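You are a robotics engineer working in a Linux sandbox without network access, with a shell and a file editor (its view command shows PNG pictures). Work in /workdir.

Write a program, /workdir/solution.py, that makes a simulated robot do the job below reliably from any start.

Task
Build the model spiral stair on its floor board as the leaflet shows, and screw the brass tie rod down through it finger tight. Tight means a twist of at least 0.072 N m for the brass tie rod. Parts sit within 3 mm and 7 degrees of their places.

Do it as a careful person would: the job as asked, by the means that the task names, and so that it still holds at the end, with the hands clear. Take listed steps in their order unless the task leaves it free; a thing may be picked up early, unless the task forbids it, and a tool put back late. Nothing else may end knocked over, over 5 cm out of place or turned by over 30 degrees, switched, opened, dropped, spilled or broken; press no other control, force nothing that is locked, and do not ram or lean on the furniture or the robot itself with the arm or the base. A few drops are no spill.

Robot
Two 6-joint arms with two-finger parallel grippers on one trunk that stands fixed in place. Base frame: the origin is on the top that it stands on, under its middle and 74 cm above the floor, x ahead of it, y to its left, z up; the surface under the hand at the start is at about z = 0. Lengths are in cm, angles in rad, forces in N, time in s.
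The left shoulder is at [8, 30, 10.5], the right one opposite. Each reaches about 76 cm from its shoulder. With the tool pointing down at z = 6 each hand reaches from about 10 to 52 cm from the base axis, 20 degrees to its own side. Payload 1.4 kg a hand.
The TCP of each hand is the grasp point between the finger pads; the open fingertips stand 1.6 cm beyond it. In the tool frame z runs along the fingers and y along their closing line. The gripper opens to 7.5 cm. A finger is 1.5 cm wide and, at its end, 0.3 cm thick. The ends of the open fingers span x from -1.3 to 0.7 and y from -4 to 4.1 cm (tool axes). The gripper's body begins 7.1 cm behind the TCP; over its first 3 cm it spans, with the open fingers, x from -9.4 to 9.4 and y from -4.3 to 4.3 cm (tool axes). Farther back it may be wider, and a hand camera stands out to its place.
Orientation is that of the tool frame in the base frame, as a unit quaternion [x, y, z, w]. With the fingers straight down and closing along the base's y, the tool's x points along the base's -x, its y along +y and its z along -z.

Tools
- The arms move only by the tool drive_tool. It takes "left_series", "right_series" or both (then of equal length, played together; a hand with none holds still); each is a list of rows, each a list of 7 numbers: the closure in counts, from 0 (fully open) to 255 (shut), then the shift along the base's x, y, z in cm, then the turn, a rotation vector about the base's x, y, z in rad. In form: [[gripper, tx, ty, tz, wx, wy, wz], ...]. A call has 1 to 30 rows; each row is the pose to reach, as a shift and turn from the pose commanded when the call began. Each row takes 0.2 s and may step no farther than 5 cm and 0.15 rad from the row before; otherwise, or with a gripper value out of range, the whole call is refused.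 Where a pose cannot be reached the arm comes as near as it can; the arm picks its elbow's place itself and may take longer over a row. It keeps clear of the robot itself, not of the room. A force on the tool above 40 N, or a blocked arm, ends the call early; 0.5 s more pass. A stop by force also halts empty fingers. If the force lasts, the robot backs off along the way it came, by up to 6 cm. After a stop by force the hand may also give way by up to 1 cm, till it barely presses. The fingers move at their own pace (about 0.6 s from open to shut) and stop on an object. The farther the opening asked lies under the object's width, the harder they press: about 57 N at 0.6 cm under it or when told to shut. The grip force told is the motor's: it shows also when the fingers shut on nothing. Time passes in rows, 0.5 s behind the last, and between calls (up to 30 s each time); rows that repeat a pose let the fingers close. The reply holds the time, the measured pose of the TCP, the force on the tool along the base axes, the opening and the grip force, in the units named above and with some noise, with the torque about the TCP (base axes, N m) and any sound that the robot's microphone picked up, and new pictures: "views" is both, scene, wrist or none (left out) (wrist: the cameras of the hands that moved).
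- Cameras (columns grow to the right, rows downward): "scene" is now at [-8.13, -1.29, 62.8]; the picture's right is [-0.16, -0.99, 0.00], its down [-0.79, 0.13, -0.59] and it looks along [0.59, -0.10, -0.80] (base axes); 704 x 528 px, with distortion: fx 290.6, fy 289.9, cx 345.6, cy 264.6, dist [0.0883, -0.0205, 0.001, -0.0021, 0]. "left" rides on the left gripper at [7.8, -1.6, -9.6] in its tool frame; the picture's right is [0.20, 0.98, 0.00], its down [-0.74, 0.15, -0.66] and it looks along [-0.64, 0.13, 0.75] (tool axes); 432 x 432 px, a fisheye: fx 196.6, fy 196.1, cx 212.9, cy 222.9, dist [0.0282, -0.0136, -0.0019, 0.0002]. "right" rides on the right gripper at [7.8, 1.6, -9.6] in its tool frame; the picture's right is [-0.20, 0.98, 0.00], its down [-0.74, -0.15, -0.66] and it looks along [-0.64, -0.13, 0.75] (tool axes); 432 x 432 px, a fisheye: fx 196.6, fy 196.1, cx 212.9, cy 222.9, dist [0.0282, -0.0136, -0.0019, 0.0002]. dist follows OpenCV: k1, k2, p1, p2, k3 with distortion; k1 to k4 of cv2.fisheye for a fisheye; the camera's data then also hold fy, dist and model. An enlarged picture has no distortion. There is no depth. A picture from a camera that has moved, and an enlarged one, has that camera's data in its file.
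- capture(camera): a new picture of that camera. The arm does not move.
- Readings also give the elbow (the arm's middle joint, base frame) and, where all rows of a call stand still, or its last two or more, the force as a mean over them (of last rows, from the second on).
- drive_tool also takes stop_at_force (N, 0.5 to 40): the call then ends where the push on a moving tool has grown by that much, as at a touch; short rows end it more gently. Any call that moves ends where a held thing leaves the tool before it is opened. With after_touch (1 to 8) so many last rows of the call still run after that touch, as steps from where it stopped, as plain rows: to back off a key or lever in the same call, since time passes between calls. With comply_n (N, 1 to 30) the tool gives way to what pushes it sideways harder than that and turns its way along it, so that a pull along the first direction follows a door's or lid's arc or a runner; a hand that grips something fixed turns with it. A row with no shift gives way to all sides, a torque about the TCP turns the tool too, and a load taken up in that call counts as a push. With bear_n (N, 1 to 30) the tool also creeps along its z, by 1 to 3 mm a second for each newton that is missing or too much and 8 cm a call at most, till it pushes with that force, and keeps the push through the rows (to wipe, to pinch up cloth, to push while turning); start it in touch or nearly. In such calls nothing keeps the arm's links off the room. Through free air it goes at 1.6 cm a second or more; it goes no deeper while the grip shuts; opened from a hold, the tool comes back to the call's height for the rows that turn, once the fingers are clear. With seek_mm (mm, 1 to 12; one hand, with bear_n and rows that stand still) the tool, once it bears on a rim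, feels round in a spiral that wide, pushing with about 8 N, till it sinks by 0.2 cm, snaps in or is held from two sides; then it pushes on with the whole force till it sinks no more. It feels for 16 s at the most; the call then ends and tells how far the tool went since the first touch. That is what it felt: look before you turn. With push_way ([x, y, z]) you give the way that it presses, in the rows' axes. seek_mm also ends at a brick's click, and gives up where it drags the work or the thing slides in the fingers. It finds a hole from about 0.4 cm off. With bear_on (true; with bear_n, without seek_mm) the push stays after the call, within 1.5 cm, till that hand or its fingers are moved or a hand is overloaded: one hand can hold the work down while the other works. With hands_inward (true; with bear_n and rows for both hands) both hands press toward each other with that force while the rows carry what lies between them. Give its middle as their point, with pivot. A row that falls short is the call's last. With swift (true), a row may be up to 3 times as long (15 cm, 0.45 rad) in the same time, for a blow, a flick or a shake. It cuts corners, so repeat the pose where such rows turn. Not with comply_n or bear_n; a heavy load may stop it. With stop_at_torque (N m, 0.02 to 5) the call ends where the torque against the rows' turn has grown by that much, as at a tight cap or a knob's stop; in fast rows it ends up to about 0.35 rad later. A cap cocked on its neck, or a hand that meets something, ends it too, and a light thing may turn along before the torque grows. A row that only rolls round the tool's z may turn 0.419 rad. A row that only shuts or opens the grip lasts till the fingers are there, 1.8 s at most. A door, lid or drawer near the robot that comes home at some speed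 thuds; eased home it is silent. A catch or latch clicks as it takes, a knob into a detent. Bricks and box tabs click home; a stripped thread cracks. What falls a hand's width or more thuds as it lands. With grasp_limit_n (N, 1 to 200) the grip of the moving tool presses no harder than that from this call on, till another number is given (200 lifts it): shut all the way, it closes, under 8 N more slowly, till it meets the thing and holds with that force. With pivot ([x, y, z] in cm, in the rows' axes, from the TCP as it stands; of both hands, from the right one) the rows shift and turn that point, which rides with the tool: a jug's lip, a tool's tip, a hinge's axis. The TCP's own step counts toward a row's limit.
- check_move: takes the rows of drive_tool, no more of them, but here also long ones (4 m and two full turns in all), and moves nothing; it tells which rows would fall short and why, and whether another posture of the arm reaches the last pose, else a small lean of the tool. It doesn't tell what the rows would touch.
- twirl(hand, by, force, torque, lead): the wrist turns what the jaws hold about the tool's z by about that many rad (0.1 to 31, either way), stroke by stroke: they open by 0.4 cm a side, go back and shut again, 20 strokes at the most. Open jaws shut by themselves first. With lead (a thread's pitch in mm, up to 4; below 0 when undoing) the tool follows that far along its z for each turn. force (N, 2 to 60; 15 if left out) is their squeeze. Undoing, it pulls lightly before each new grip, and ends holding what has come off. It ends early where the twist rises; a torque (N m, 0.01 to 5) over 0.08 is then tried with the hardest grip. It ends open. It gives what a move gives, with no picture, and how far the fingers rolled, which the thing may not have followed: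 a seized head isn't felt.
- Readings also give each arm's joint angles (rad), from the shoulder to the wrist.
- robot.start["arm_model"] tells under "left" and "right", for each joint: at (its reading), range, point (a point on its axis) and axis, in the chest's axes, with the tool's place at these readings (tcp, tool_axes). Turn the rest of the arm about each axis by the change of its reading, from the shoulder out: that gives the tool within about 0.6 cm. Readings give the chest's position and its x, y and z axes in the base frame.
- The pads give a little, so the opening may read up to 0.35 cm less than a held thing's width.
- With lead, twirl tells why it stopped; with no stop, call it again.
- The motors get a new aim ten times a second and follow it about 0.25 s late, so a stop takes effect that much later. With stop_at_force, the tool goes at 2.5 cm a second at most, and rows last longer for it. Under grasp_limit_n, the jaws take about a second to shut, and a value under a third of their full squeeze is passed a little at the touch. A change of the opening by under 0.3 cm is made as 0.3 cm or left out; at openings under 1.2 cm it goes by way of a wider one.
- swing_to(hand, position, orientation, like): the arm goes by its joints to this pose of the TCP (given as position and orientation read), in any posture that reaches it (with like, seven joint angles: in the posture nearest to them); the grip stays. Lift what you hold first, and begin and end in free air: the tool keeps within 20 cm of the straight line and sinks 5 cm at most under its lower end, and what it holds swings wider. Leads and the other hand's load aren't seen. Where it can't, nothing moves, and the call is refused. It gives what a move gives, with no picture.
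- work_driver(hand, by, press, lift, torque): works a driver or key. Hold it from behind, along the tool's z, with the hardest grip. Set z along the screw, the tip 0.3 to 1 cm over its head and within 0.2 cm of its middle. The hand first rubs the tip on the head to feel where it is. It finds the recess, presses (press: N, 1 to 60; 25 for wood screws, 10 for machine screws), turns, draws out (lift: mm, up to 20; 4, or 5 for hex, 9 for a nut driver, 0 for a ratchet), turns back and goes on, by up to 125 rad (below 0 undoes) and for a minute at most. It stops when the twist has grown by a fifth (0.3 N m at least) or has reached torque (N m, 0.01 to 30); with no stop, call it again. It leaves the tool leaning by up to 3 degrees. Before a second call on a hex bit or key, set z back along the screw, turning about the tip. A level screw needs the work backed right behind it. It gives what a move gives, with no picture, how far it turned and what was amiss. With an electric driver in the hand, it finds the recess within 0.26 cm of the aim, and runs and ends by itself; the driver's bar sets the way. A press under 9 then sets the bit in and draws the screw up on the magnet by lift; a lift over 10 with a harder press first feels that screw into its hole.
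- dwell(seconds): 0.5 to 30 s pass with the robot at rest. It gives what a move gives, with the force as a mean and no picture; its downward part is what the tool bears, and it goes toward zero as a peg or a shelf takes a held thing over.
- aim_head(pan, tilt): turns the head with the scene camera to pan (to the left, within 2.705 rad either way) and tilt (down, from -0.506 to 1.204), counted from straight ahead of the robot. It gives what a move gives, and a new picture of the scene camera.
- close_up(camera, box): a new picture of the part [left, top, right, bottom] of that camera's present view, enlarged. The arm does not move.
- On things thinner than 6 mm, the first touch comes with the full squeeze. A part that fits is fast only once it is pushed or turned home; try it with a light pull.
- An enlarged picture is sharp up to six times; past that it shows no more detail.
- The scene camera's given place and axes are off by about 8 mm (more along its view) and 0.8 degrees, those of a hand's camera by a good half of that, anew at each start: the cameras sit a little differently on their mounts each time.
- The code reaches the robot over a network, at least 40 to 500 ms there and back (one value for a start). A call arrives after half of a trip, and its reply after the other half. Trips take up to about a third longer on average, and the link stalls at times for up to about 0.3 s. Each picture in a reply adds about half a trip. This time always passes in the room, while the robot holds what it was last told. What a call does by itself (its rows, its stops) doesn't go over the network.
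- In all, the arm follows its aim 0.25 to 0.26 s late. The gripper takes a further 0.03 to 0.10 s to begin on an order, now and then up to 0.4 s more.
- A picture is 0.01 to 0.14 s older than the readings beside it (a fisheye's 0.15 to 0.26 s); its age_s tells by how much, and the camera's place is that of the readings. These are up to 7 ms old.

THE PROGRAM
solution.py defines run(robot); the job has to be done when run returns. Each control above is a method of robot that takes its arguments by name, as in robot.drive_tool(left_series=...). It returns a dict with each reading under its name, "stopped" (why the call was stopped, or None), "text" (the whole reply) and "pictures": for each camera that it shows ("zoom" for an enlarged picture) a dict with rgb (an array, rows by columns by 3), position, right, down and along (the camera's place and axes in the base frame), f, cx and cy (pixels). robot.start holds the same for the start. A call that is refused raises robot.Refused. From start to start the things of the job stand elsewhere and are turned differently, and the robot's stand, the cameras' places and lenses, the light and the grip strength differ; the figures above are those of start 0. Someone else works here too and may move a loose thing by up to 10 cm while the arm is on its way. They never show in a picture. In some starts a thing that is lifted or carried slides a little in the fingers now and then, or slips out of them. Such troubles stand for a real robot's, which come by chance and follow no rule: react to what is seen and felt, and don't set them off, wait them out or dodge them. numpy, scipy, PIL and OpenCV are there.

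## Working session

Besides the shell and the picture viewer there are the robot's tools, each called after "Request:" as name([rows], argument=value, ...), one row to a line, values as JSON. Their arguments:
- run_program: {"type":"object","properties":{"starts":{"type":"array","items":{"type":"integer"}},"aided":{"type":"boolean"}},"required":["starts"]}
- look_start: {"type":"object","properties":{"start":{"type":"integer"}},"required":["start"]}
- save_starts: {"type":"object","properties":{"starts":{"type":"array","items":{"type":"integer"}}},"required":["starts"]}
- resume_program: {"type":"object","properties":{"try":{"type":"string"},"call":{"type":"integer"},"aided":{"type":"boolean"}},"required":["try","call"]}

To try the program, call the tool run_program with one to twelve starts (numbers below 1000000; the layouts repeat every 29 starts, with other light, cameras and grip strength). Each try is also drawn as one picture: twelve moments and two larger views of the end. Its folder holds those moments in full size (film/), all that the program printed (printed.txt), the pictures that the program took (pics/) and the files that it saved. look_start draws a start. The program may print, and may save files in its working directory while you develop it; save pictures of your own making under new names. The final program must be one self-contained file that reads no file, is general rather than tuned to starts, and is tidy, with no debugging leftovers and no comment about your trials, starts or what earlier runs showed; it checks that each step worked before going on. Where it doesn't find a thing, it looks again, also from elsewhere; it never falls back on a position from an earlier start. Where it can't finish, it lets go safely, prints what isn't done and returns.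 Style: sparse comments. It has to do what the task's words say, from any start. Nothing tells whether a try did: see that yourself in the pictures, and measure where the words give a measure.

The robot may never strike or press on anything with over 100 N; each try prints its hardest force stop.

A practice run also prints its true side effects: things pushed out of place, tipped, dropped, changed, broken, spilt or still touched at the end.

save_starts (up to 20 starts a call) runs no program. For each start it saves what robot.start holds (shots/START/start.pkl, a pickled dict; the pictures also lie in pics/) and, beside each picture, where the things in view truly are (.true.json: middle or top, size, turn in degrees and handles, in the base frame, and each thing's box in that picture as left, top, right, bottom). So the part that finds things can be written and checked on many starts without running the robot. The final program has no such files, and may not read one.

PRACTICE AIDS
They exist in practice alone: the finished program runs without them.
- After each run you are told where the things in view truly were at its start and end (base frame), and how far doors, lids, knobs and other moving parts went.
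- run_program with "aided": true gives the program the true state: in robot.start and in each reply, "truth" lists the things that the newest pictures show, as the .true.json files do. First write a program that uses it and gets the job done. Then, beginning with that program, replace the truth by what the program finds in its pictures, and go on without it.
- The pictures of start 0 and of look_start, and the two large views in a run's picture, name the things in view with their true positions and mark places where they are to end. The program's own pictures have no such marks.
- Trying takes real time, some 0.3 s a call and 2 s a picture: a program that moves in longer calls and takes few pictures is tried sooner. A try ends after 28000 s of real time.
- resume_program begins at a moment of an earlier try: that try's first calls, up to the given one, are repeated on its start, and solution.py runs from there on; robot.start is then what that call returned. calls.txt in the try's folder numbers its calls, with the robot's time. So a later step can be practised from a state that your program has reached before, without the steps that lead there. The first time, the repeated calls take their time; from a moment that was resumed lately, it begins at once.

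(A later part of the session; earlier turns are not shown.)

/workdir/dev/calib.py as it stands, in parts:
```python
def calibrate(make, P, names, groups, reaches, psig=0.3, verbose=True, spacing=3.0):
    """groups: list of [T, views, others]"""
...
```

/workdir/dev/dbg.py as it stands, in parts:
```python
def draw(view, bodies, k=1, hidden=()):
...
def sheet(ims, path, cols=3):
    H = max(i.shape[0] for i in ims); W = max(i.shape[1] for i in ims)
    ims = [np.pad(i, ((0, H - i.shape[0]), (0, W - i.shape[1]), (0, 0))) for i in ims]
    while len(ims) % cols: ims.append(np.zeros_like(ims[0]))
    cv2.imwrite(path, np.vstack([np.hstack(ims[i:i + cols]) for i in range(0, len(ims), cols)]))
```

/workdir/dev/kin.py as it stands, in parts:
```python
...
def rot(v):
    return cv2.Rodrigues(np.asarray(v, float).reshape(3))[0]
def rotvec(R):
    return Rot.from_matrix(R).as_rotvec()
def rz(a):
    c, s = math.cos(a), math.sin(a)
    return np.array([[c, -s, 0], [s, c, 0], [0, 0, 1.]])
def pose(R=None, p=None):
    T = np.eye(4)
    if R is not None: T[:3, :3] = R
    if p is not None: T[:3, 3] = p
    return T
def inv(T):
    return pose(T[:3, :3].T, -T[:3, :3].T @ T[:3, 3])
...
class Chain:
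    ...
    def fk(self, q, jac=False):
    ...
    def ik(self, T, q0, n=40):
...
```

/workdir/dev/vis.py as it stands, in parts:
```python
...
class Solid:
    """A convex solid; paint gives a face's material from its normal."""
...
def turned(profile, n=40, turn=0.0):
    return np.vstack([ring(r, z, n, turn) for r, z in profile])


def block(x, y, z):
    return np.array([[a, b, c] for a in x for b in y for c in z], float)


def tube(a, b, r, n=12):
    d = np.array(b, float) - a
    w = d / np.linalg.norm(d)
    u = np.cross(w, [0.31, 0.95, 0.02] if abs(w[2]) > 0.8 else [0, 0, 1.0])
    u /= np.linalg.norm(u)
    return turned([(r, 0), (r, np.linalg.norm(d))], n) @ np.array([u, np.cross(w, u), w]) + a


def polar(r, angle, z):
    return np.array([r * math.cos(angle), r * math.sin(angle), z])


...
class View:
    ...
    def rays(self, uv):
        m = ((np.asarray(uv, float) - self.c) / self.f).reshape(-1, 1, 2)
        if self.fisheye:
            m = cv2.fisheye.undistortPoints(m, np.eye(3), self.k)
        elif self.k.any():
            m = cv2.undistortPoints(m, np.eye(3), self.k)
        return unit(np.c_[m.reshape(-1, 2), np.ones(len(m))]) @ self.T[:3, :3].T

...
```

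View /workdir/pics/a.png

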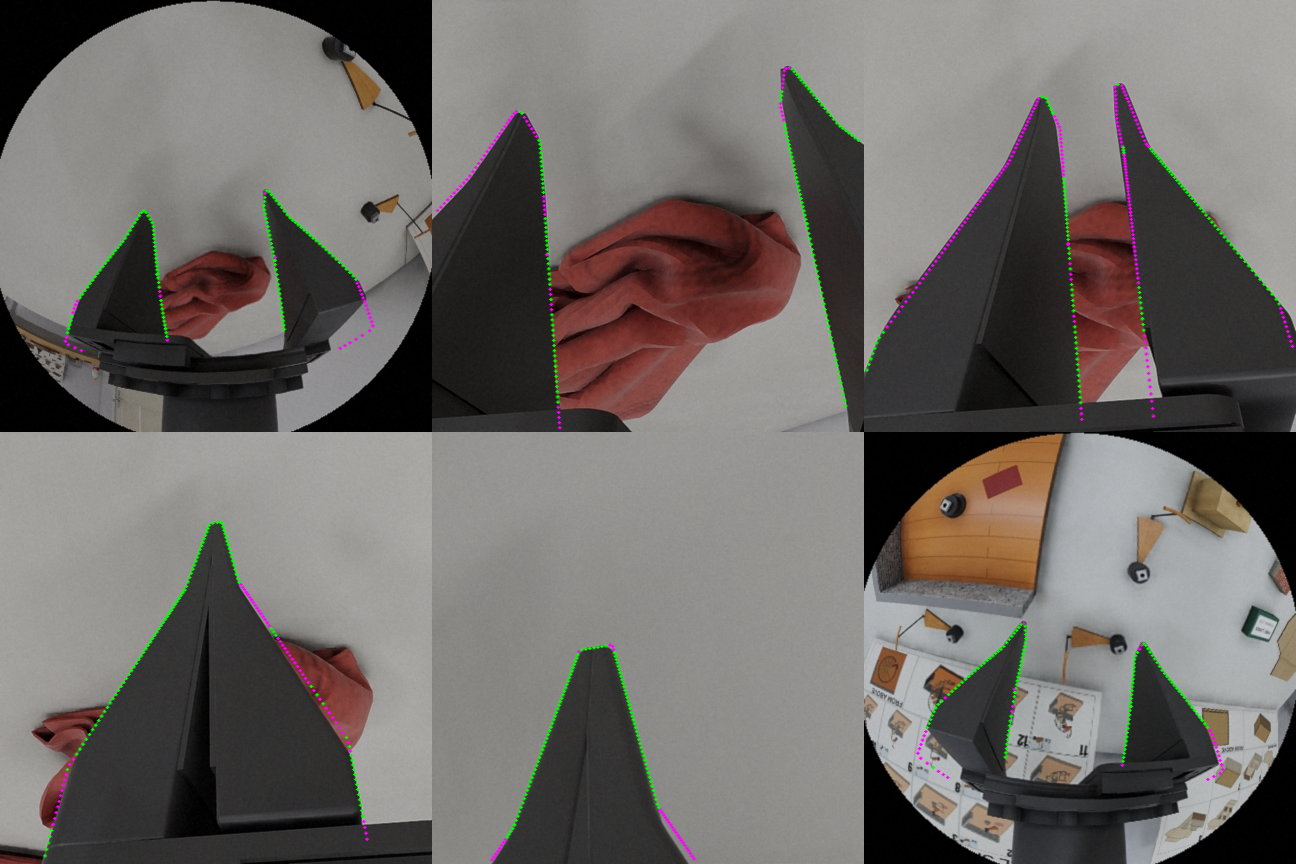

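```bash
cd /workdir/dev; cat > mod1.py <<'EOF'
F0=dict(xa=0.4,za=1.6,ta=0.17,xb=-0.7,zb=1.5,xc=0.5,yc=0.65,zc=-0.9,xe=0.6,ye=0.29,oe=2.3,ze=-4.8,og=2.3,xf=-7.2,yf=0.47,zf=-4.8,ya=0.0,yb=0.0,k=1.0,xk=0.6)
for k in list(F0): F0[k+'_']=0.0
def finger_model(P0,gap):
    S=[]
    for s in (-1,1):
        P={k:P0[k]+s*P0[k+'_'] for k in P0 if k[-1]!='_'}
        t=(P['zc']-P['zb'])/(P['zf']-P['zb']); xd=P['xb']+t*(P['xf']-P['xb']); yd=P['yb']+t*(P['yf']-P['yb'])
        yi=P['ya']+(P['ye']-P['ya'])*(P['zc']-P['za'])/(P['ze']-P['za'])
        mid=[[P['xc'],yi,P['zc']],[P['xc'],P['yc'],P['zc']],[xd,yd,P['zc']],[xd,yd+0.3,P['zc']]]
        tip=[[P['xa'],P['ya'],P['za']],[P['xa'],P['ta'],P['za']],[P['xb'],P['yb'],P['zb']],[P['xb'],P['yb']+0.15,P['zb']]]
        low=[[P['xe'],P['ye'],P['ze']],[P['xk'],P['oe'],P['ze']],[P['xf'],P['yf'],P['zf']],[P['xf'],2.2,P['zf']]]
        for pts in (tip+mid,mid+low):
            S.append(Solid((np.array(pts)+[0,P['k']*gap/2,0])*[1,s,1],HAND))
        S.append(Solid((block([-8.5,0.7],[0.1,2.5],[-7,-4.6])+[0,gap/2,0])*[1,s,1],HAND,outline=False))
    S.append(Solid(block([-9.4,0.9],[-4.5,4.5],[-10,-6.3]),HAND,outline=False))
    S.append(Solid(turned([(2.9,-22),(2.9,-10)],12)+[-4.4,0,0],HAND,outline=False))
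    return S
EOF
cat > an8.py <<'EOF'
import pickle, time
for f in ['kin','head','vis','mod0','mod1','dbg','calib']: exec(open(f+'.py').read())
np.set_printoptions(precision=2,suppress=True,linewidth=220)
log,s6=pickle.load(open('/workdir/runs/006_start0/data.pkl','rb'))
def tcp(s,h): return pose(Rot.from_quat(s[h+'_orientation']).as_matrix(),s[h+'_position'])
vs=[]
for i in range(8,19):
    v=View(s6[i]); v.T=inv(tcp(s6[i]['state'],'right'))@v.T; v.gap=s6[i]['state']['right_finger_gap']; vs.append(v)
for v in vs: v.T=vs[0].T
# tip apex per gap
for i in (1,3,5,7,9):
    v=vs[i]; m=(v.rgb.max(2)<95)&(v.rgb[:,:,0]<1.25*v.rgb[:,:,2])
    n,lab,st,_=cv2.connectedComponentsWithStats(m[:190].astype(np.uint8))
    out=[]
    for k in range(1,n):
        if st[k,4]>500:
            ys,xs=np.nonzero(lab==k); t=ys<=ys.min()+4
            r=v.rays([[xs[t].mean(),ys.min()]])[0]; X=v.eye+r*(0-v.eye[2])/r[2]
            out.append(X[:2])
    out.sort(key=lambda x:x[1])
    print(v.gap,out, out[-1][1]-out[0][1], (out[-1][1]+out[0][1])/2)
g=[[pose(None,[1.0,-0.3,-1.5]),vs[:8]]]
names='ta xb zb xc yc zc ye oe ze xf yf yb xk ya xa_ za_ ta_ xb_ zb_ xc_ yc_ zc_ oe_ xf_ yf_ yb_'.split()
P=calibrate(finger_model,F0,names,g,(12,8,6,4,3,3,2,2),psig=0.2)
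print(g[0][0][:3,3],np.degrees(rotvec(g[0][0][:3,:3])))
ims=[draw(vs[i],[(finger_model(P,vs[i].gap),g[0][0])]) for i in (0,1,3,7,9,10)]
sheet(ims,'../pics/a.png')
EOF
python3 an8.py
```

```text
7.5 [array([ 1.44, -4.17]), array([1.46, 3.54])] 7.703911776405987 -0.31419447671928546
5.0 [array([ 1.44, -2.93]), array([1.46, 2.3 ])] 5.2369835742166275 -0.31538241031730463
3.1 [array([ 1.46, -1.99]), array([1.46, 1.37])] 3.3568106778411435 -0.30945700248233476
1.99 [array([ 1.46, -1.45]), array([1.47, 0.83])] 2.2731697208435935 -0.3102743832883601
0.0 [array([ 1.47, -0.31])] 0.0 -0.3103773163620698
reach 12 inl 0.912 mad 0.364
reach 8 inl 0.927 mad 0.298
reach 6 inl 0.93 mad 0.252
reach 4 inl 0.925 mad 0.235
reach 3 inl 0.923 mad 0.212
reach 3 inl 0.924 mad 0.202
reach 2 inl 0.921 mad 0.187
reach 2 inl 0.922 mad 0.178
ta=0.287(±0.017), xb=-0.884(±0.068), zb=1.389(±0.081), xc=0.314(±0.047), yc=0.783(±0.021), zc=-1.015(±0.053), ye=0.304(±0.069), oe=2.294(±0.082), ze=-4.808(±0.186), xf=-6.922(±0.156), yf=0.345(±0.018), yb=-0.064(±0.014), xk=0.335(±0.085), ya=-0.015(±0.017), xa_=0.028(±0.038), za_=-0.045(±0.064), ta_=0.019(±0.013), xb_=-0.041(±0.071), zb_=-0.074(±0.080), xc_=0.031(±0.042), yc_=0.015(±0.036), zc_=-0.049(±0.051), oe_=0.060(±0.074), xf_=0.007(±0.120), yf_=0.054(±0.054), yb_=0.031(±0.021)
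[ 0.98 -0.39 -1.47] [ 0.04 -0.75  0.39]
```

View /workdir/pics/a.png

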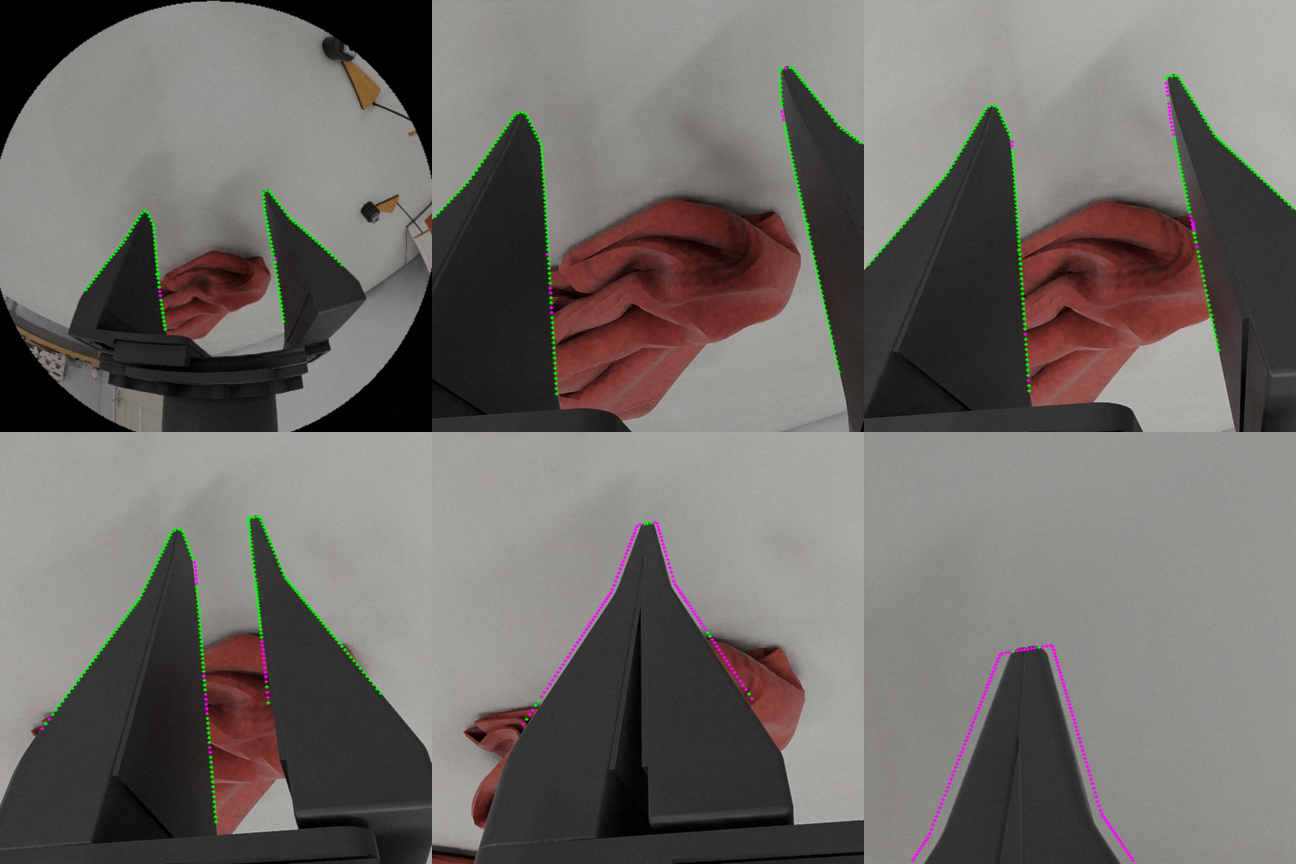

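```bash
cd /workdir/dev; cat >> mod1.py <<'EOF'
L0=dict(Rp=5.6,al=np.radians(37.5),b1=-0.45,b2=0.0,b3=0.45,zr=6.6,z0=5.2,be=0.628,kn=-0.13,zk=6.6,Rb=6.0,bore=0.225,rr=0.133)
def landing_model(P):
    S=[Solid(turned([(1.0,0),(1.0,1.45),(0.95,1.5)]),BLACK),Solid(turned([(P['bore'],1.49),(P['bore'],1.503)],20),BORE)]
    def sector(z0,z1):
        return [polar(P['Rp'],a,z) for a in np.linspace(-P['al'],P['al'],13) for z in (z0,z1)]+[[0.1,0,z0],[0.1,0,z1],[0.0,0,z0],[0,0,z1]]
    S+=[Solid(sector(0.12,0.35),up(WOOD,EDGE)),Solid(sector(0,0.12),BLACK)]
    zz=lambda a: np.interp(a,[-P['be'],P['kn'],P['be']],[P['z0'],P['zk'],P['zr']])
    for k in ('b1','b2','b3'):
        S.append(Solid(tube(polar(P['Rb'],P[k],0.3),polar(P['Rb'],P[k],zz(P[k])),0.09),BLACK))
    pts=[polar(P['Rb'],a,zz(a)) for a in np.r_[np.linspace(-P['be'],P['kn'],5)[:-1],np.linspace(P['kn'],P['be'],7)]]
    S+=[Solid(tube(a,b,P['rr']),WOOD) for a,b in zip(pts,pts[1:])]
    return S
K0=dict(rs=0.18,rk=0.78,z0=15.6,z1=16.7,z2=17.0,rn=0.25,rf=0.42,zf=17.55,zt=18.0,cb=0.1)
def rod_model(P):
    z=P['zf']; r=P['rf']
    return [Solid(turned([(P['rs'],0),(P['rs'],P['z0'])],16),BRASS),
            Solid(turned([(P['rk']-P['cb'],P['z0']),(P['rk'],P['z0']+P['cb']),(P['rk'],P['z1']),(P['rn'],P['z2'])],24),BRASS),
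            Solid(turned([(P['rn'],z-0.85*r),(0.92*r,z-0.4*r),(r,z),(0.8*r,z+0.55*r),(0.12,P['zt'])],24),BRASS)]
EOF
cat > an9.py <<'EOF'
import pickle, time
for f in ['kin','head','vis','mod0','mod1','dbg','calib']: exec(open(f+'.py').read())
np.set_printoptions(precision=2,suppress=True,linewidth=220)
log,s6=pickle.load(open('/workdir/runs/006_start0/data.pkl','rb'))
log,s5=pickle.load(open('/workdir/runs/005_start0/data.pkl','rb'))
def tcp(s,h): return pose(Rot.from_quat(s[h+'_orientation']).as_matrix(),s[h+'_position'])
vs=[]
for i in range(8,16):
    v=View(s6[i]); v.T=inv(tcp(s6[i]['state'],'right'))@v.T; v.gap=s6[i]['state']['right_finger_gap']; vs.append(v)
for v in vs: v.T=vs[0].T
F=dict(F0); F.update(ta=.28,xb=-.88,zb=1.4,xc=.35,yc=.78,zc=-1.0,xf=-6.9,yf=.35,yb=-.05,xk=.35,xe=0.45)
G=[[pose(None,[1.0,-0.35,-1.5]),vs]]
for h in ('left','right'):
  for i in range(12):
    s=pickle.load(open(f'/workdir/shots/{i}/start.pkl','rb'))
    v=View(s['pictures'][h]); v.T=inv(tcp(s,h))@v.T; v.gap=7.5
    T,a,n=fit(finger_model(F,7.5),np.eye(4),[v],reaches=(16,12,8,5,3,2),sigma=(1,1,1,.007,.007,.007),spacing=2)
    G.append([T,[v]])
F=calibrate(finger_model,F,'ta xb zb xc yc zc oe ze xf yf yb xk ya'.split(),G,(3,2,2),psig=0.2)
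print(G[0][0][:3,3],np.degrees(rotvec(G[0][0][:3,:3])))
Ts=[fit(finger_model(F,7.5),g[0],g[1],reaches=(3,2),prior=np.eye(4),sigma=(1,1,1,.007,.007,.007),spacing=2) for g in G[1:]]
print(np.mean([x[0][:3,3] for x in Ts],0),np.std([x[0][:3,3] for x in Ts],0),np.degrees(np.mean([rotvec(x[0][:3,:3]) for x in Ts],0)),np.round([x[1] for x in Ts],2))
# landing
P,_,_=pickle.load(open('P2.pkl','rb'))
T0=pose(rz(np.radians(-101+22.5)),[46.5,1.2,0])
gl=[]
for idx,uv in [((0,1),(271,203)),((2,3),(212,172)),((4,5),(305,229)),((6,7),(241,274))]:
    vv=[View(s6[i]) for i in idx]
    best=None
    for dy in np.radians([-30,-20,-10,0,10]):
        T=aim(T0@pose(rz(dy)),vv[1],np.array([0,0,1.5]),uv)
        r=fit(landing_model(L0),T,vv[1:],reaches=(20,12,8,5,3))
        if best is None or r[2]>best[2]: best=r
    print(best[1:],best[0][:3,3],np.degrees(rotvec(best[0][:3,:3])))
    gl.append([best[0],vv])
L=calibrate(landing_model,L0,'al b1 b2 b3 zr z0 be kn zk Rb'.split(),gl,(10,8,6,4,3,2,2),psig=0.3)
ims=[draw(g[1][1],[(landing_model(L),g[0])]) for g in gl]
gr=[]
for idx,uv in [((20,21,22),(231,318)),((23,24),(222,350))]:
    vv=[View(s5[i]) for i in idx]
    T=aim(pose(None,[25.4,19.1,0.6]),vv[1],np.array([0,0,18]),uv)
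    T=fit(rod_model(K0),T,vv[:2],reaches=(20,12,8,5,3),sigma=(1,1,1,.05,.05,.001))[0]
    gr.append([T,vv])
K=calibrate(rod_model,K0,'rs z0 z1 rf zf cb'.split(),gr,(10,8,6,4,3,2,2),psig=0.2)
ims+=[draw(g[1][1],[(rod_model(K),g[0])]) for g in gr]
sheet(ims,'../pics/a.png')
EOF
python3 an9.py
```

```text
reach 3 inl 0.964 mad 0.117
reach 2 inl 0.967 mad 0.105
reach 2 inl 0.965 mad 0.106
ta=0.259(±0.010), xb=-0.894(±0.032), zb=1.312(±0.040), xc=0.409(±0.028), yc=0.746(±0.011), zc=-0.951(±0.030), oe=2.405(±0.059), ze=-4.798(±0.154), xf=-6.459(±0.112), yf=0.326(±0.012), yb=-0.072(±0.007), xk=0.444(±0.060), ya=-0.038(±0.008)
[ 0.95 -0.36 -1.5 ] [-0.13  1.64  0.08]
[ 0.2  -0.05 -0.21] [0.46 0.35 0.54] [0.04 0.45 0.05] [0.99 0.95 0.99 0.98 0.98 0.97 0.97 0.96 0.98 0.99 1.   0.98 0.98 0.99 0.94 0.97 0.98 0.98 1.   0.97 0.86 0.99 0.99 0.99]
(0.7068965517241379, 246) [46.16  0.84 -0.13] [  0.01  -0.4  -75.52]
(0.6905444126074498, 241) [46.44  0.9  -0.22] [  1.72   0.8  -74.83]
(0.5552699228791774, 216) [46.04  0.52 -0.08] [  0.2   -0.25 -75.49]
(0.7527272727272727, 207) [45.9  -0.27  0.46] [ -2.    -1.41 -73.83]
reach 10 inl 0.842 mad 0.275
reach 8 inl 0.856 mad 0.225
reach 6 inl 0.859 mad 0.201
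reach 4 inl 0.86 mad 0.188
reach 3 inl 0.865 mad 0.177
reach 2 inl 0.863 mad 0.173
reach 2 inl 0.861 mad 0.172
al=0.657(±0.002), b1=-0.393(±0.002), b2=0.044(±0.002), b3=0.481(±0.002), zr=6.591(±0.023), z0=5.175(±0.030), be=0.629(±0.003), kn=-0.128(±0.005), zk=6.592(±0.021), Rb=6.014(±0.012)
reach 10 inl 0.733 mad 0.291
reach 8 inl 0.768 mad 0.275
reach 6 inl 0.809 mad 0.244
reach 4 inl 0.835 mad 0.232
reach 3 inl 0.858 mad 0.217
reach 2 inl 0.863 mad 0.215
reach 2 inl 0.847 mad 0.204
rs=0.187(±0.002), z0=15.728(±0.094), z1=16.772(±0.075), rf=0.430(±0.005), zf=17.431(±0.075), cb=0.093(±0.070)
```

View /workdir/pics/a.png

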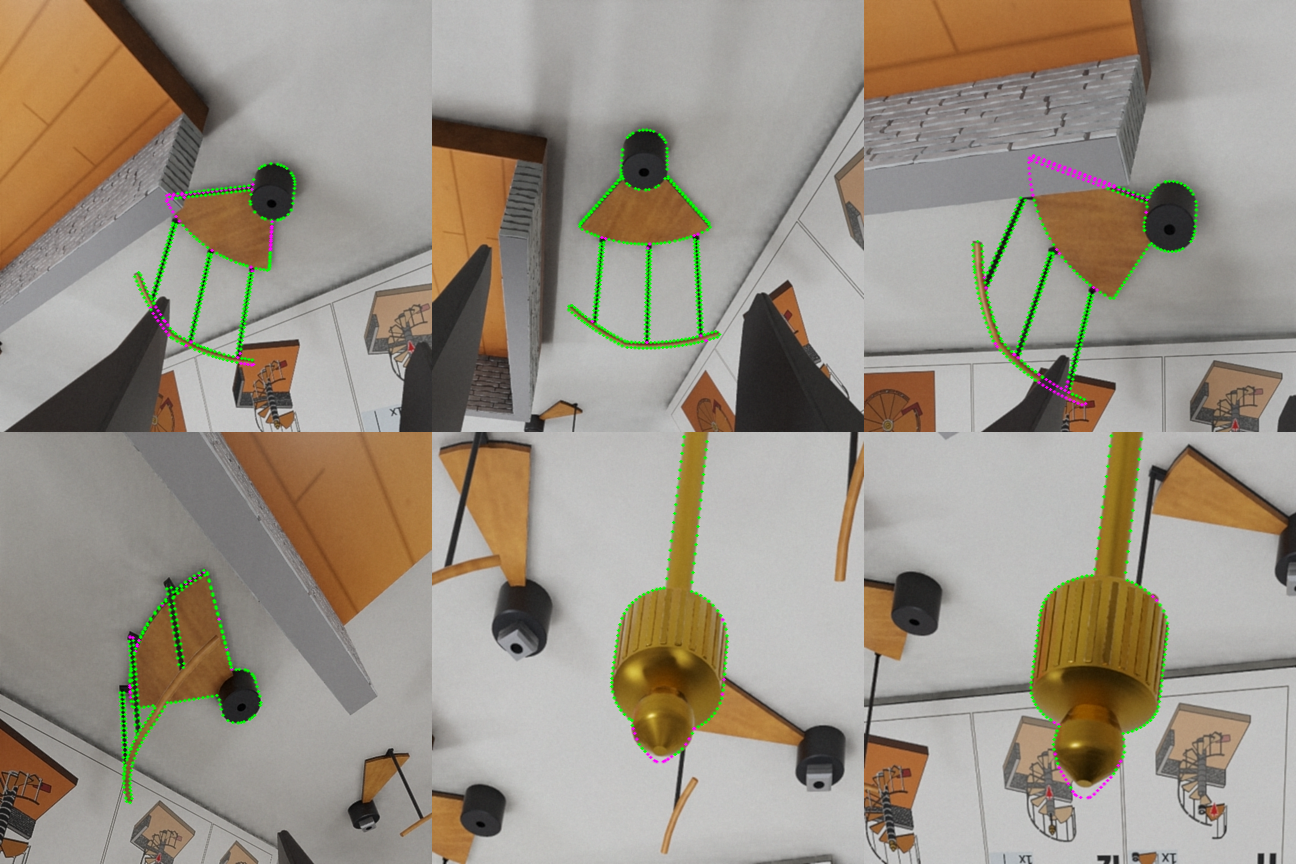

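```bash
cd /workdir/dev; cat > an10.py <<'EOF'
import pickle, numpy as np, sys
from kin import *
np.set_printoptions(precision=2,suppress=True,linewidth=220)
s=pickle.load(open('/workdir/shots/0/start.pkl','rb'))
h='right'
c=Chain(s['arm_model'][h],np.array([0,0,10.5]))
X=[];Y=[]
for run in ('003','004','005','006'):
  log,shots=pickle.load(open(f'/workdir/runs/{run}_start0/data.pkl','rb'))
  C=c.fk(c.at)
  for hh,rows,kw,r in log:
    if hh!=h: continue
    q=np.array(r[h+'_joint angles'])[c.USED]
    F,J,_=c.fk(q,True)
    row=rows[-1]
    C=pose(rot(row[4:])@C[:3,:3],C[:3,3]+row[1:4])
    qc=c.ik(C,q)
    J=J.copy(); J[:3]/=100
    X.append(qc-q); Y.append(J.T@np.r_[r[h+'_contact_force'],r[h+'_wrist_torque']])
X=np.array(X);Y=np.array(Y)
for j in range(6):
    p=np.polyfit(X[:,j],-Y[:,j],1); print(j,p,np.std(np.polyval(p,X[:,j])+Y[:,j]),np.std(Y[:,j]))
A=np.c_[X,np.ones(len(X))]
B=np.linalg.lstsq(A,-Y,rcond=None)[0]; print(B.T, np.std(A@B+Y,0))
EOF
python3 an10.py
```

```text
0 [27.92  0.02] 0.178976917814316 0.2648874703789358
1 [-0.48  0.05] 0.4648356614317519 0.46489284491611843
2 [65.93  0.14] 0.45054767348031843 0.998535904969038
3 [-22.65   0.15] 0.5879620622667766 0.6502037106533529
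4 [-0.56 -0.03] 0.14094207989894583 0.14103385391984974
5 [2.34 0.04] 0.07939833906387049 0.08269084383870715
[[ 26.42   1.84   3.94   0.51  -5.47   0.94   0.01]
 [  1.87   6.41  32.31   4.6   -1.33  -0.07   0.01]
 [  1.99 -20.21  61.77  10.53  10.74 -11.32   0.08]
 [ -0.08 -26.06  32.3   11.28  11.7  -10.22   0.03]
 [-15.19  -1.49  -1.23   0.23   7.55  -3.25  -0.  ]
 [  2.62  -0.16   2.95   0.72  -8.42   8.22   0.01]] [0.17 0.22 0.38 0.26 0.09 0.05]
```

```bash
cd /workdir; ls; ls dev; wc -l dev/*.py; cat dev/kin.py dev/head.py
```

```text
dev
pics
runs
shots
solution.py
start0
F1.pkl
P1.pkl
P2.pkl
an1.py
an10.py
an2.py
an3.py
an4.py
an5.py
an6.py
an7.py
an8.py
an9.py
base0.py
base1.py
calib.py
dbg.py
exp1.py
exp2.py
exp3.py
head.py
kin.py
mod0.py
mod1.py
mont.py
vis.py
   18 dev/an1.py
   24 dev/an10.py
   14 dev/an2.py
   22 dev/an3.py
   26 dev/an4.py
   11 dev/an5.py
   27 dev/an6.py
   10 dev/an7.py
   27 dev/an8.py
   46 dev/an9.py
   52 dev/base0.py
   36 dev/base1.py
   53 dev/calib.py
   15 dev/dbg.py
   35 dev/exp1.py
   54 dev/exp2.py
   41 dev/exp3.py
    1 dev/head.py
   54 dev/kin.py
   28 dev/mod0.py
   35 dev/mod1.py
   12 dev/mont.py
  254 dev/vis.py
  895 total
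import numpy as np, cv2, math
from scipy.spatial.transform import Rotation as Rot

def rot(v):
    return cv2.Rodrigues(np.asarray(v, float).reshape(3))[0]
def rotvec(R):
    return Rot.from_matrix(R).as_rotvec()
def rz(a):
    c, s = math.cos(a), math.sin(a)
    return np.array([[c, -s, 0], [s, c, 0], [0, 0, 1.]])
def pose(R=None, p=None):
    T = np.eye(4)
    if R is not None: T[:3, :3] = R
    if p is not None: T[:3, 3] = p
    return T
def inv(T):
    return pose(T[:3, :3].T, -T[:3, :3].T @ T[:3, 3])
def ortho(R):
    u, _, vt = np.linalg.svd(R)
    return u @ vt

class Chain:
    USED = [0, 1, 3, 4, 5, 6]
    def __init__(self, model, chest):
        u = self.USED
        self.at = np.array(model['at'])[u]
        self.lo, self.hi = np.array(model['range'])[u].T
        self.point = np.array(model['point'])[u] + chest
        ax = np.array(model['axis'])[u]
        self.axis = ax / np.linalg.norm(ax, axis=1)[:, None]
        self.home = pose(ortho(np.array(model['tool_axes']).T), np.array(model['tcp']) + chest)
    def fk(self, q, jac=False):
        R, p = np.eye(3), np.zeros(3)
        A, P = [], []
        for a, c, d in zip(self.axis, self.point, q - self.at):
            A.append(R @ a); P.append(R @ c + p)
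            Rj = rot(a * d)
            p = p + R @ (c - Rj @ c)
            R = R @ Rj
        T = pose(R, p) @ self.home
        if not jac: return T
        A, P = np.array(A), np.array(P)
        return T, np.vstack([np.cross(A, T[:3, 3] - P).T, A.T]), P
    def ik(self, T, q0, n=40):
        q = np.array(q0, float)
        W = np.array([1, 1, 1, 20, 20, 20.])
        for _ in range(n):
            F, J, _ = self.fk(q, True)
            e = np.r_[T[:3, 3] - F[:3, 3], cv2.Rodrigues(T[:3, :3] @ F[:3, :3].T)[0].ravel()] * W
            if np.abs(e).max() < 1e-3: return q
            J = J * W[:, None]
            d = np.linalg.solve(J.T @ J + 0.5 * np.eye(6), J.T @ e)
            q += d * min(1, 0.5 / np.abs(d).max())
        return None
from scipy.spatial import ConvexHull
```

```bash
cd /workdir/dev; cat vis.py
```

```text
# ---------------------------------------------------------------- solids

TABLE, BLACK, WOOD, EDGE, STEEL, FLOOR, PLINTH, WALL, RED, BRASS, HAND, BLOCK, BORE = range(13)
COLOURS = np.array([[170, 170, 170], [38, 38, 40], [165, 105, 45], [85, 52, 25], [140, 140, 145], [175, 110, 45],
                    [70, 38, 15], [115, 112, 112], [135, 45, 50], [150, 112, 25], [42, 42, 42], [170, 140, 90],
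                    [15, 15, 15]], float)


class Solid:
    """A convex solid; paint gives a face's material from its normal."""

    def __init__(self, points, paint, outline=True):
        self.points = np.array(points, float)
        self.outline = outline
        hull = ConvexHull(self.points)
        planes, face = [], []
        for e in hull.equations:
            same = [i for i, p in enumerate(planes) if np.abs(p - e).max() < 1e-6]
            if not same:
                planes.append(e)
            face.append(same[0] if same else len(planes) - 1)
        planes = np.array(planes)
        self.normals, self.offsets = planes[:, :3], -planes[:, 3]
        self.material = np.array([paint(n) if callable(paint) else paint for n in self.normals])
        edges = []
        for s, (tri, near) in enumerate(zip(hull.simplices, hull.neighbors)):
            for k in range(3):
                if face[s] < face[near[k]]:
                    edges.append([tri[k - 1], tri[k - 2], face[s], face[near[k]]])
        self.edges = np.array(edges)
        self.sharp = (self.normals[self.edges[:, 2]] * self.normals[self.edges[:, 3]]).sum(1) < 0.82
        self.centre = (self.points.min(0) + self.points.max(0)) / 2
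        self.radius = np.linalg.norm(self.points - self.centre, axis=1).max()


def ring(r, z, n=40, turn=0.0):
    a = turn + np.arange(n) * 2 * np.pi / n
    r = r / math.sqrt(math.cos(np.pi / n)) if n > 4 else r * math.sqrt(2)
    return np.c_[r * np.cos(a), r * np.sin(a), np.full(n, z)]


def turned(profile, n=40, turn=0.0):
    return np.vstack([ring(r, z, n, turn) for r, z in profile])


def block(x, y, z):
    return np.array([[a, b, c] for a in x for b in y for c in z], float)


def tube(a, b, r, n=12):
    d = np.array(b, float) - a
    w = d / np.linalg.norm(d)
    u = np.cross(w, [0.31, 0.95, 0.02] if abs(w[2]) > 0.8 else [0, 0, 1.0])
    u /= np.linalg.norm(u)
    return turned([(r, 0), (r, np.linalg.norm(d))], n) @ np.array([u, np.cross(w, u), w]) + a


def polar(r, angle, z):
    return np.array([r * math.cos(angle), r * math.sin(angle), z])


def cast(bodies, eye, rays):
    """First hit of unit rays: distance, material, and an id of the face."""
    n = len(rays)
    depth, material, ident = np.full(n, np.inf), np.zeros(n, int), np.full(n, -1)
    for b, (solids, T) in enumerate(bodies):
        o, v = T[:3, :3].T @ (eye - T[:3, 3]), rays @ T[:3, :3]
        c = np.array([s.centre for s in solids]) - o
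        near = (c * c).sum(1) - (v @ c.T) ** 2 < np.array([s.radius for s in solids]) ** 2
        for k in np.flatnonzero(near.any(0)):
            s, i = solids[k], np.flatnonzero(near[:, k])
            slope = v[i] @ s.normals.T
            slope[np.abs(slope) < 1e-12] = 1e-12
            t = (s.offsets - s.normals @ o) / slope
            enter = np.where(slope < 0, t, -np.inf)
            face, first = enter.argmax(1), enter.max(1)
            hit = (first < np.where(slope > 0, t, np.inf).min(1)) & (first > 0) & (first < depth[i])
            i, face = i[hit], face[hit]
            depth[i], material[i], ident[i] = first[hit], s.material[face], (b * 1000 + k) * 1000 + face
    return depth, material, ident


# ---------------------------------------------------------------- pictures

def unit(v):
    return v / np.linalg.norm(v, axis=-1, keepdims=True)


class View:
    def __init__(self, picture):
        p = picture
        self.rgb = np.asarray(p['rgb'])[:, :, :3].astype(np.float32)
        self.h, self.w = self.rgb.shape[:2]
        self.T = pose(ortho(np.array([p['right'], p['down'], p['along']], float).T), p['position'])
        self.f, self.c = np.array([p['f'], p.get('fy') or p['f']]), np.array([p['cx'], p['cy']])
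        self.fisheye = p.get('model') == 'fisheye'
        self.k = np.array(p['dist'], float) if p.get('dist') is not None else np.zeros(5)

    @property
    def eye(self):
        return self.T[:3, 3]

    def project(self, X):
        c = (np.asarray(X, float) - self.eye) @ self.T[:3, :3]
        k = self.k
        if self.fisheye:
            r = np.hypot(c[..., 0], c[..., 1]) + 1e-9
            a = np.arctan2(r, c[..., 2])
            s = np.minimum(a * a, 2.5)
            m = c[..., :2] * (a * (1 + s * (k[0] + s * (k[1] + s * (k[2] + s * k[3])))) / r)[..., None]
        else:
            m = c[..., :2] / np.maximum(c[..., 2:], 1e-3)
            x, y = m[..., 0], m[..., 1]
            s = np.minimum(x * x + y * y, 3.0)
            m = m * (1 + s * (k[0] + s * (k[1] + s * k[4])))[..., None] + np.stack(
                [2 * k[2] * x * y + k[3] * (s + 2 * x * x), k[2] * (s + 2 * y * y) + 2 * k[3] * x * y], -1)
        return m * self.f + self.c

    def rays(self, uv):
        m = ((np.asarray(uv, float) - self.c) / self.f).reshape(-1, 1, 2)
        if self.fisheye:
            m = cv2.fisheye.undistortPoints(m, np.eye(3), self.k)
        elif self.k.any():
            m = cv2.undistortPoints(m, np.eye(3), self.k)
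        return unit(np.c_[m.reshape(-1, 2), np.ones(len(m))]) @ self.T[:3, :3].T

    def inside(self, uv, margin=2.0):
        ok = (uv >= margin).all(-1) & (uv[..., 0] < self.w - 1 - margin) & (uv[..., 1] < self.h - 1 - margin)
        if self.fisheye:
            ok &= np.linalg.norm(uv - self.c, axis=-1) < 0.505 * self.w - margin
        return ok

    def sample(self, uv, image=None):
        uv = np.asarray(uv, np.float32)
        flat = uv.reshape(-1, 2)
        pad = np.zeros((-len(flat) % 512, 2), np.float32)
        image = self.rgb if image is None else image
        out = cv2.remap(image, np.vstack([flat, pad]).reshape(-1, 512, 2), None, cv2.INTER_LINEAR,
                        borderMode=cv2.BORDER_REPLICATE)
        return out.reshape(-1, *image.shape[2:])[:len(flat)].reshape(*uv.shape[:-1], *image.shape[2:])


# ---------------------------------------------------------------- fitting a model's edges to pictures

def contour(solids, T, view, others, spacing):
    """Points on the model's edges that should show, with the colour step expected across each."""
    eye = T[:3, :3].T @ (view.eye - T[:3, 3])
    ends, info = [], []
    for k, s in enumerate(solids):
        if s.outline:
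            front = s.normals @ eye > s.offsets
            a, b = front[s.edges[:, 2]], front[s.edges[:, 3]]
            e = np.flatnonzero((a != b) | (a & b & s.sharp))
            ends.append(s.points[s.edges[e, :2]])
            info.append(np.c_[np.full(len(e), k), s.edges[e], (a & b)[e]])
    ends, info = np.vstack(ends), np.vstack(info)
    world = ends @ T[:3, :3].T + T[:3, 3]
    span = np.linalg.norm(unit(world[:, 0] - view.eye) - unit(world[:, 1] - view.eye), axis=1) * view.f[0]
    count = np.diff(np.floor(np.r_[0, np.cumsum(span)] / spacing)).astype(int)
    e = np.repeat(np.arange(len(ends)), count)
    share = ((np.arange(len(e)) - np.repeat(np.cumsum(count) - count, count) + 0.5) / count[e])[:, None]
    X = world[e, 0] * (1 - share) + world[e, 1] * share
    keep = view.inside(view.project(X))
    e, share, X = e[keep], share[keep], X[keep]
    if len(e) == 0:
        return None
    along = unit(world[e, 1] - world[e, 0])
    ray, far = unit(X - view.eye), np.linalg.norm(X - view.eye, axis=1)
    side = unit(np.cross(along, ray) + 1e-12)
    uv = view.project(X)
    tangent = unit(view.project(X + 0.01 * along) - uv + 1e-12)
    normal = np.c_[-tangent[:, 1], tangent[:, 0]]
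    gain = ((view.project(X + 0.01 * side) - uv) * normal).sum(1) * 100
    normal *= np.where(gain < 0, -1, 1)[:, None]
    crease = info[e, 5] == 1
    off = side * np.where(crease, 2.5 / (np.abs(gain) + 1e-6), np.minimum(1.5 / (np.abs(gain) + 1e-6), 0.12))[:, None]
    depth, material, ident = (a.reshape(3, -1) for a in cast(
        [(solids, T)] + list(others), view.eye, np.vstack([ray, unit(X - off - view.eye), unit(X + off - view.eye)])))
    faces = np.sort(info[e, :1] * 1000 + info[e, 3:5], axis=1)
    step = COLOURS[material[2]] - COLOURS[material[1]]
    own = (ident[1:] >= 0) & (ident[1:] < 1000000)
    keep = (depth[0] > far - 0.04) & (np.linalg.norm(step, axis=1) > 45) & own.any(0)
    keep &= (own | (depth[1:] > far - 0.15)).all(0)
    keep &= ~crease | (np.sort(ident[1:].T, axis=1) == faces).all(1)
    if not keep.any():
        return None
    return dict(local=((X - T[:3, 3]) @ T[:3, :3])[keep], normal=normal[keep], step=step[keep],
                solid=info[e, 0][keep], ends=info[e, 1:3][keep], share=share[keep], material=material[1:, keep].T)


def find_edges(view, uv, normal, step, reach):
    """Offsets along the normals to the best matching colour steps, and their strengths."""
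    stride = max(1.0, reach / 14)
    n = int(np.ceil(reach / stride)) + 2
    s = np.arange(-n, n + 1) * stride
    tangent = np.c_[normal[:, 1], -normal[:, 0]]
    line = uv[:, None] + s[:, None] * normal[:, None]
    image = view.rgb if stride < 1.5 else cv2.GaussianBlur(view.rgb, (0, 0), 0.45 * stride)
    profile = sum(view.sample(line + t * stride * tangent[:, None], image) for t in (-1.2, 0, 1.2)) / 3
    grad = profile[:, 2:] - profile[:, :-2]
    size = np.linalg.norm(grad, axis=2) + 1e-6
    score = (grad * unit(step)[:, None]).sum(2)
    score = np.where(view.inside(line[:, 1:-1], 1), np.maximum(score, 0) ** 2 / size, 0)
    mid = score[:, 1:-1]
    peak = (mid >= score[:, :-2]) & (mid > score[:, 2:])
    i = (np.minimum(mid, 60) ** 0.7 * mid ** 0.3 * peak * np.exp(-0.7 * (s[2:-2] / reach) ** 2)).argmax(1) + 1
    rows = np.arange(len(uv))
    a, b, c = score[rows, i - 1], score[rows, i], score[rows, i + 1]
    offset = s[i + 1] + stride * np.clip(0.5 * (a - c) / np.minimum(a - 2 * b + c, -1e-6), -0.5, 0.5)
    return offset, np.where(peak[rows, i - 1], b, 0)


def nudge(T, d):
    return pose(rot(d[3:]) @ T[:3, :3], T[:3, 3] + d[:3])


def between(A, B):
    """Shift and turn that take pose A to pose B."""
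    return np.r_[B[:3, 3] - A[:3, 3], rotvec(B[:3, :3] @ A[:3, :3].T)]


def fit(solids, T, views, others=(), reaches=(6, 3, 2), prior=None, sigma=(1, 1, 1, 0.15, 0.15, 0.15), spacing=4.0):
    """Pose of a model in the views; returns it with the share and the number of edge points that agree."""
    prior = T if prior is None else prior
    stiff = np.diag(1 / np.square(sigma))
    share, agree = 0.0, 0
    for reach in reaches:
        found, total = [], 0
        for view in views:
            c = contour(solids, T, view, others, spacing)
            if c:
                uv = view.project(c['local'] @ T[:3, :3].T + T[:3, 3])
                offset, strength = find_edges(view, uv, c['normal'], c['step'], reach)
                weight = np.clip((strength - 5) / 20, 0, 1)
                found.append((view, c['local'], c['normal'], uv + offset[:, None] * c['normal'], weight))
                total += len(uv)
        if total < 8:
            return T, 0.0, 0
        for scale in np.geomspace(reach * 0.7, max(0.6, reach * 0.15), 5):
            H, g = stiff.copy(), stiff @ between(T, prior)
            agree = 0
            for view, local, normal, target, weight in found:
                arm = local @ T[:3, :3].T
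                uv = view.project(arm + T[:3, 3])
                G = np.stack([((view.project(arm + T[:3, 3] + d) - uv) * normal).sum(1) for d in np.eye(3) * 1e-3], 1)
                J = np.c_[G, np.cross(arm, G)] * 1e3
                r = ((target - uv) * normal).sum(1)
                w = weight / (1 + (r / scale) ** 2) ** 2 / (4 * scale ** 2)
                H += (J.T * w) @ J
                g += J.T @ (w * r)
                agree += int(((np.abs(r) < 1.3) & (weight > 0.1)).sum())
            T = nudge(T, np.linalg.solve(H, g))
        share = agree / total
    return T, share, agree
```

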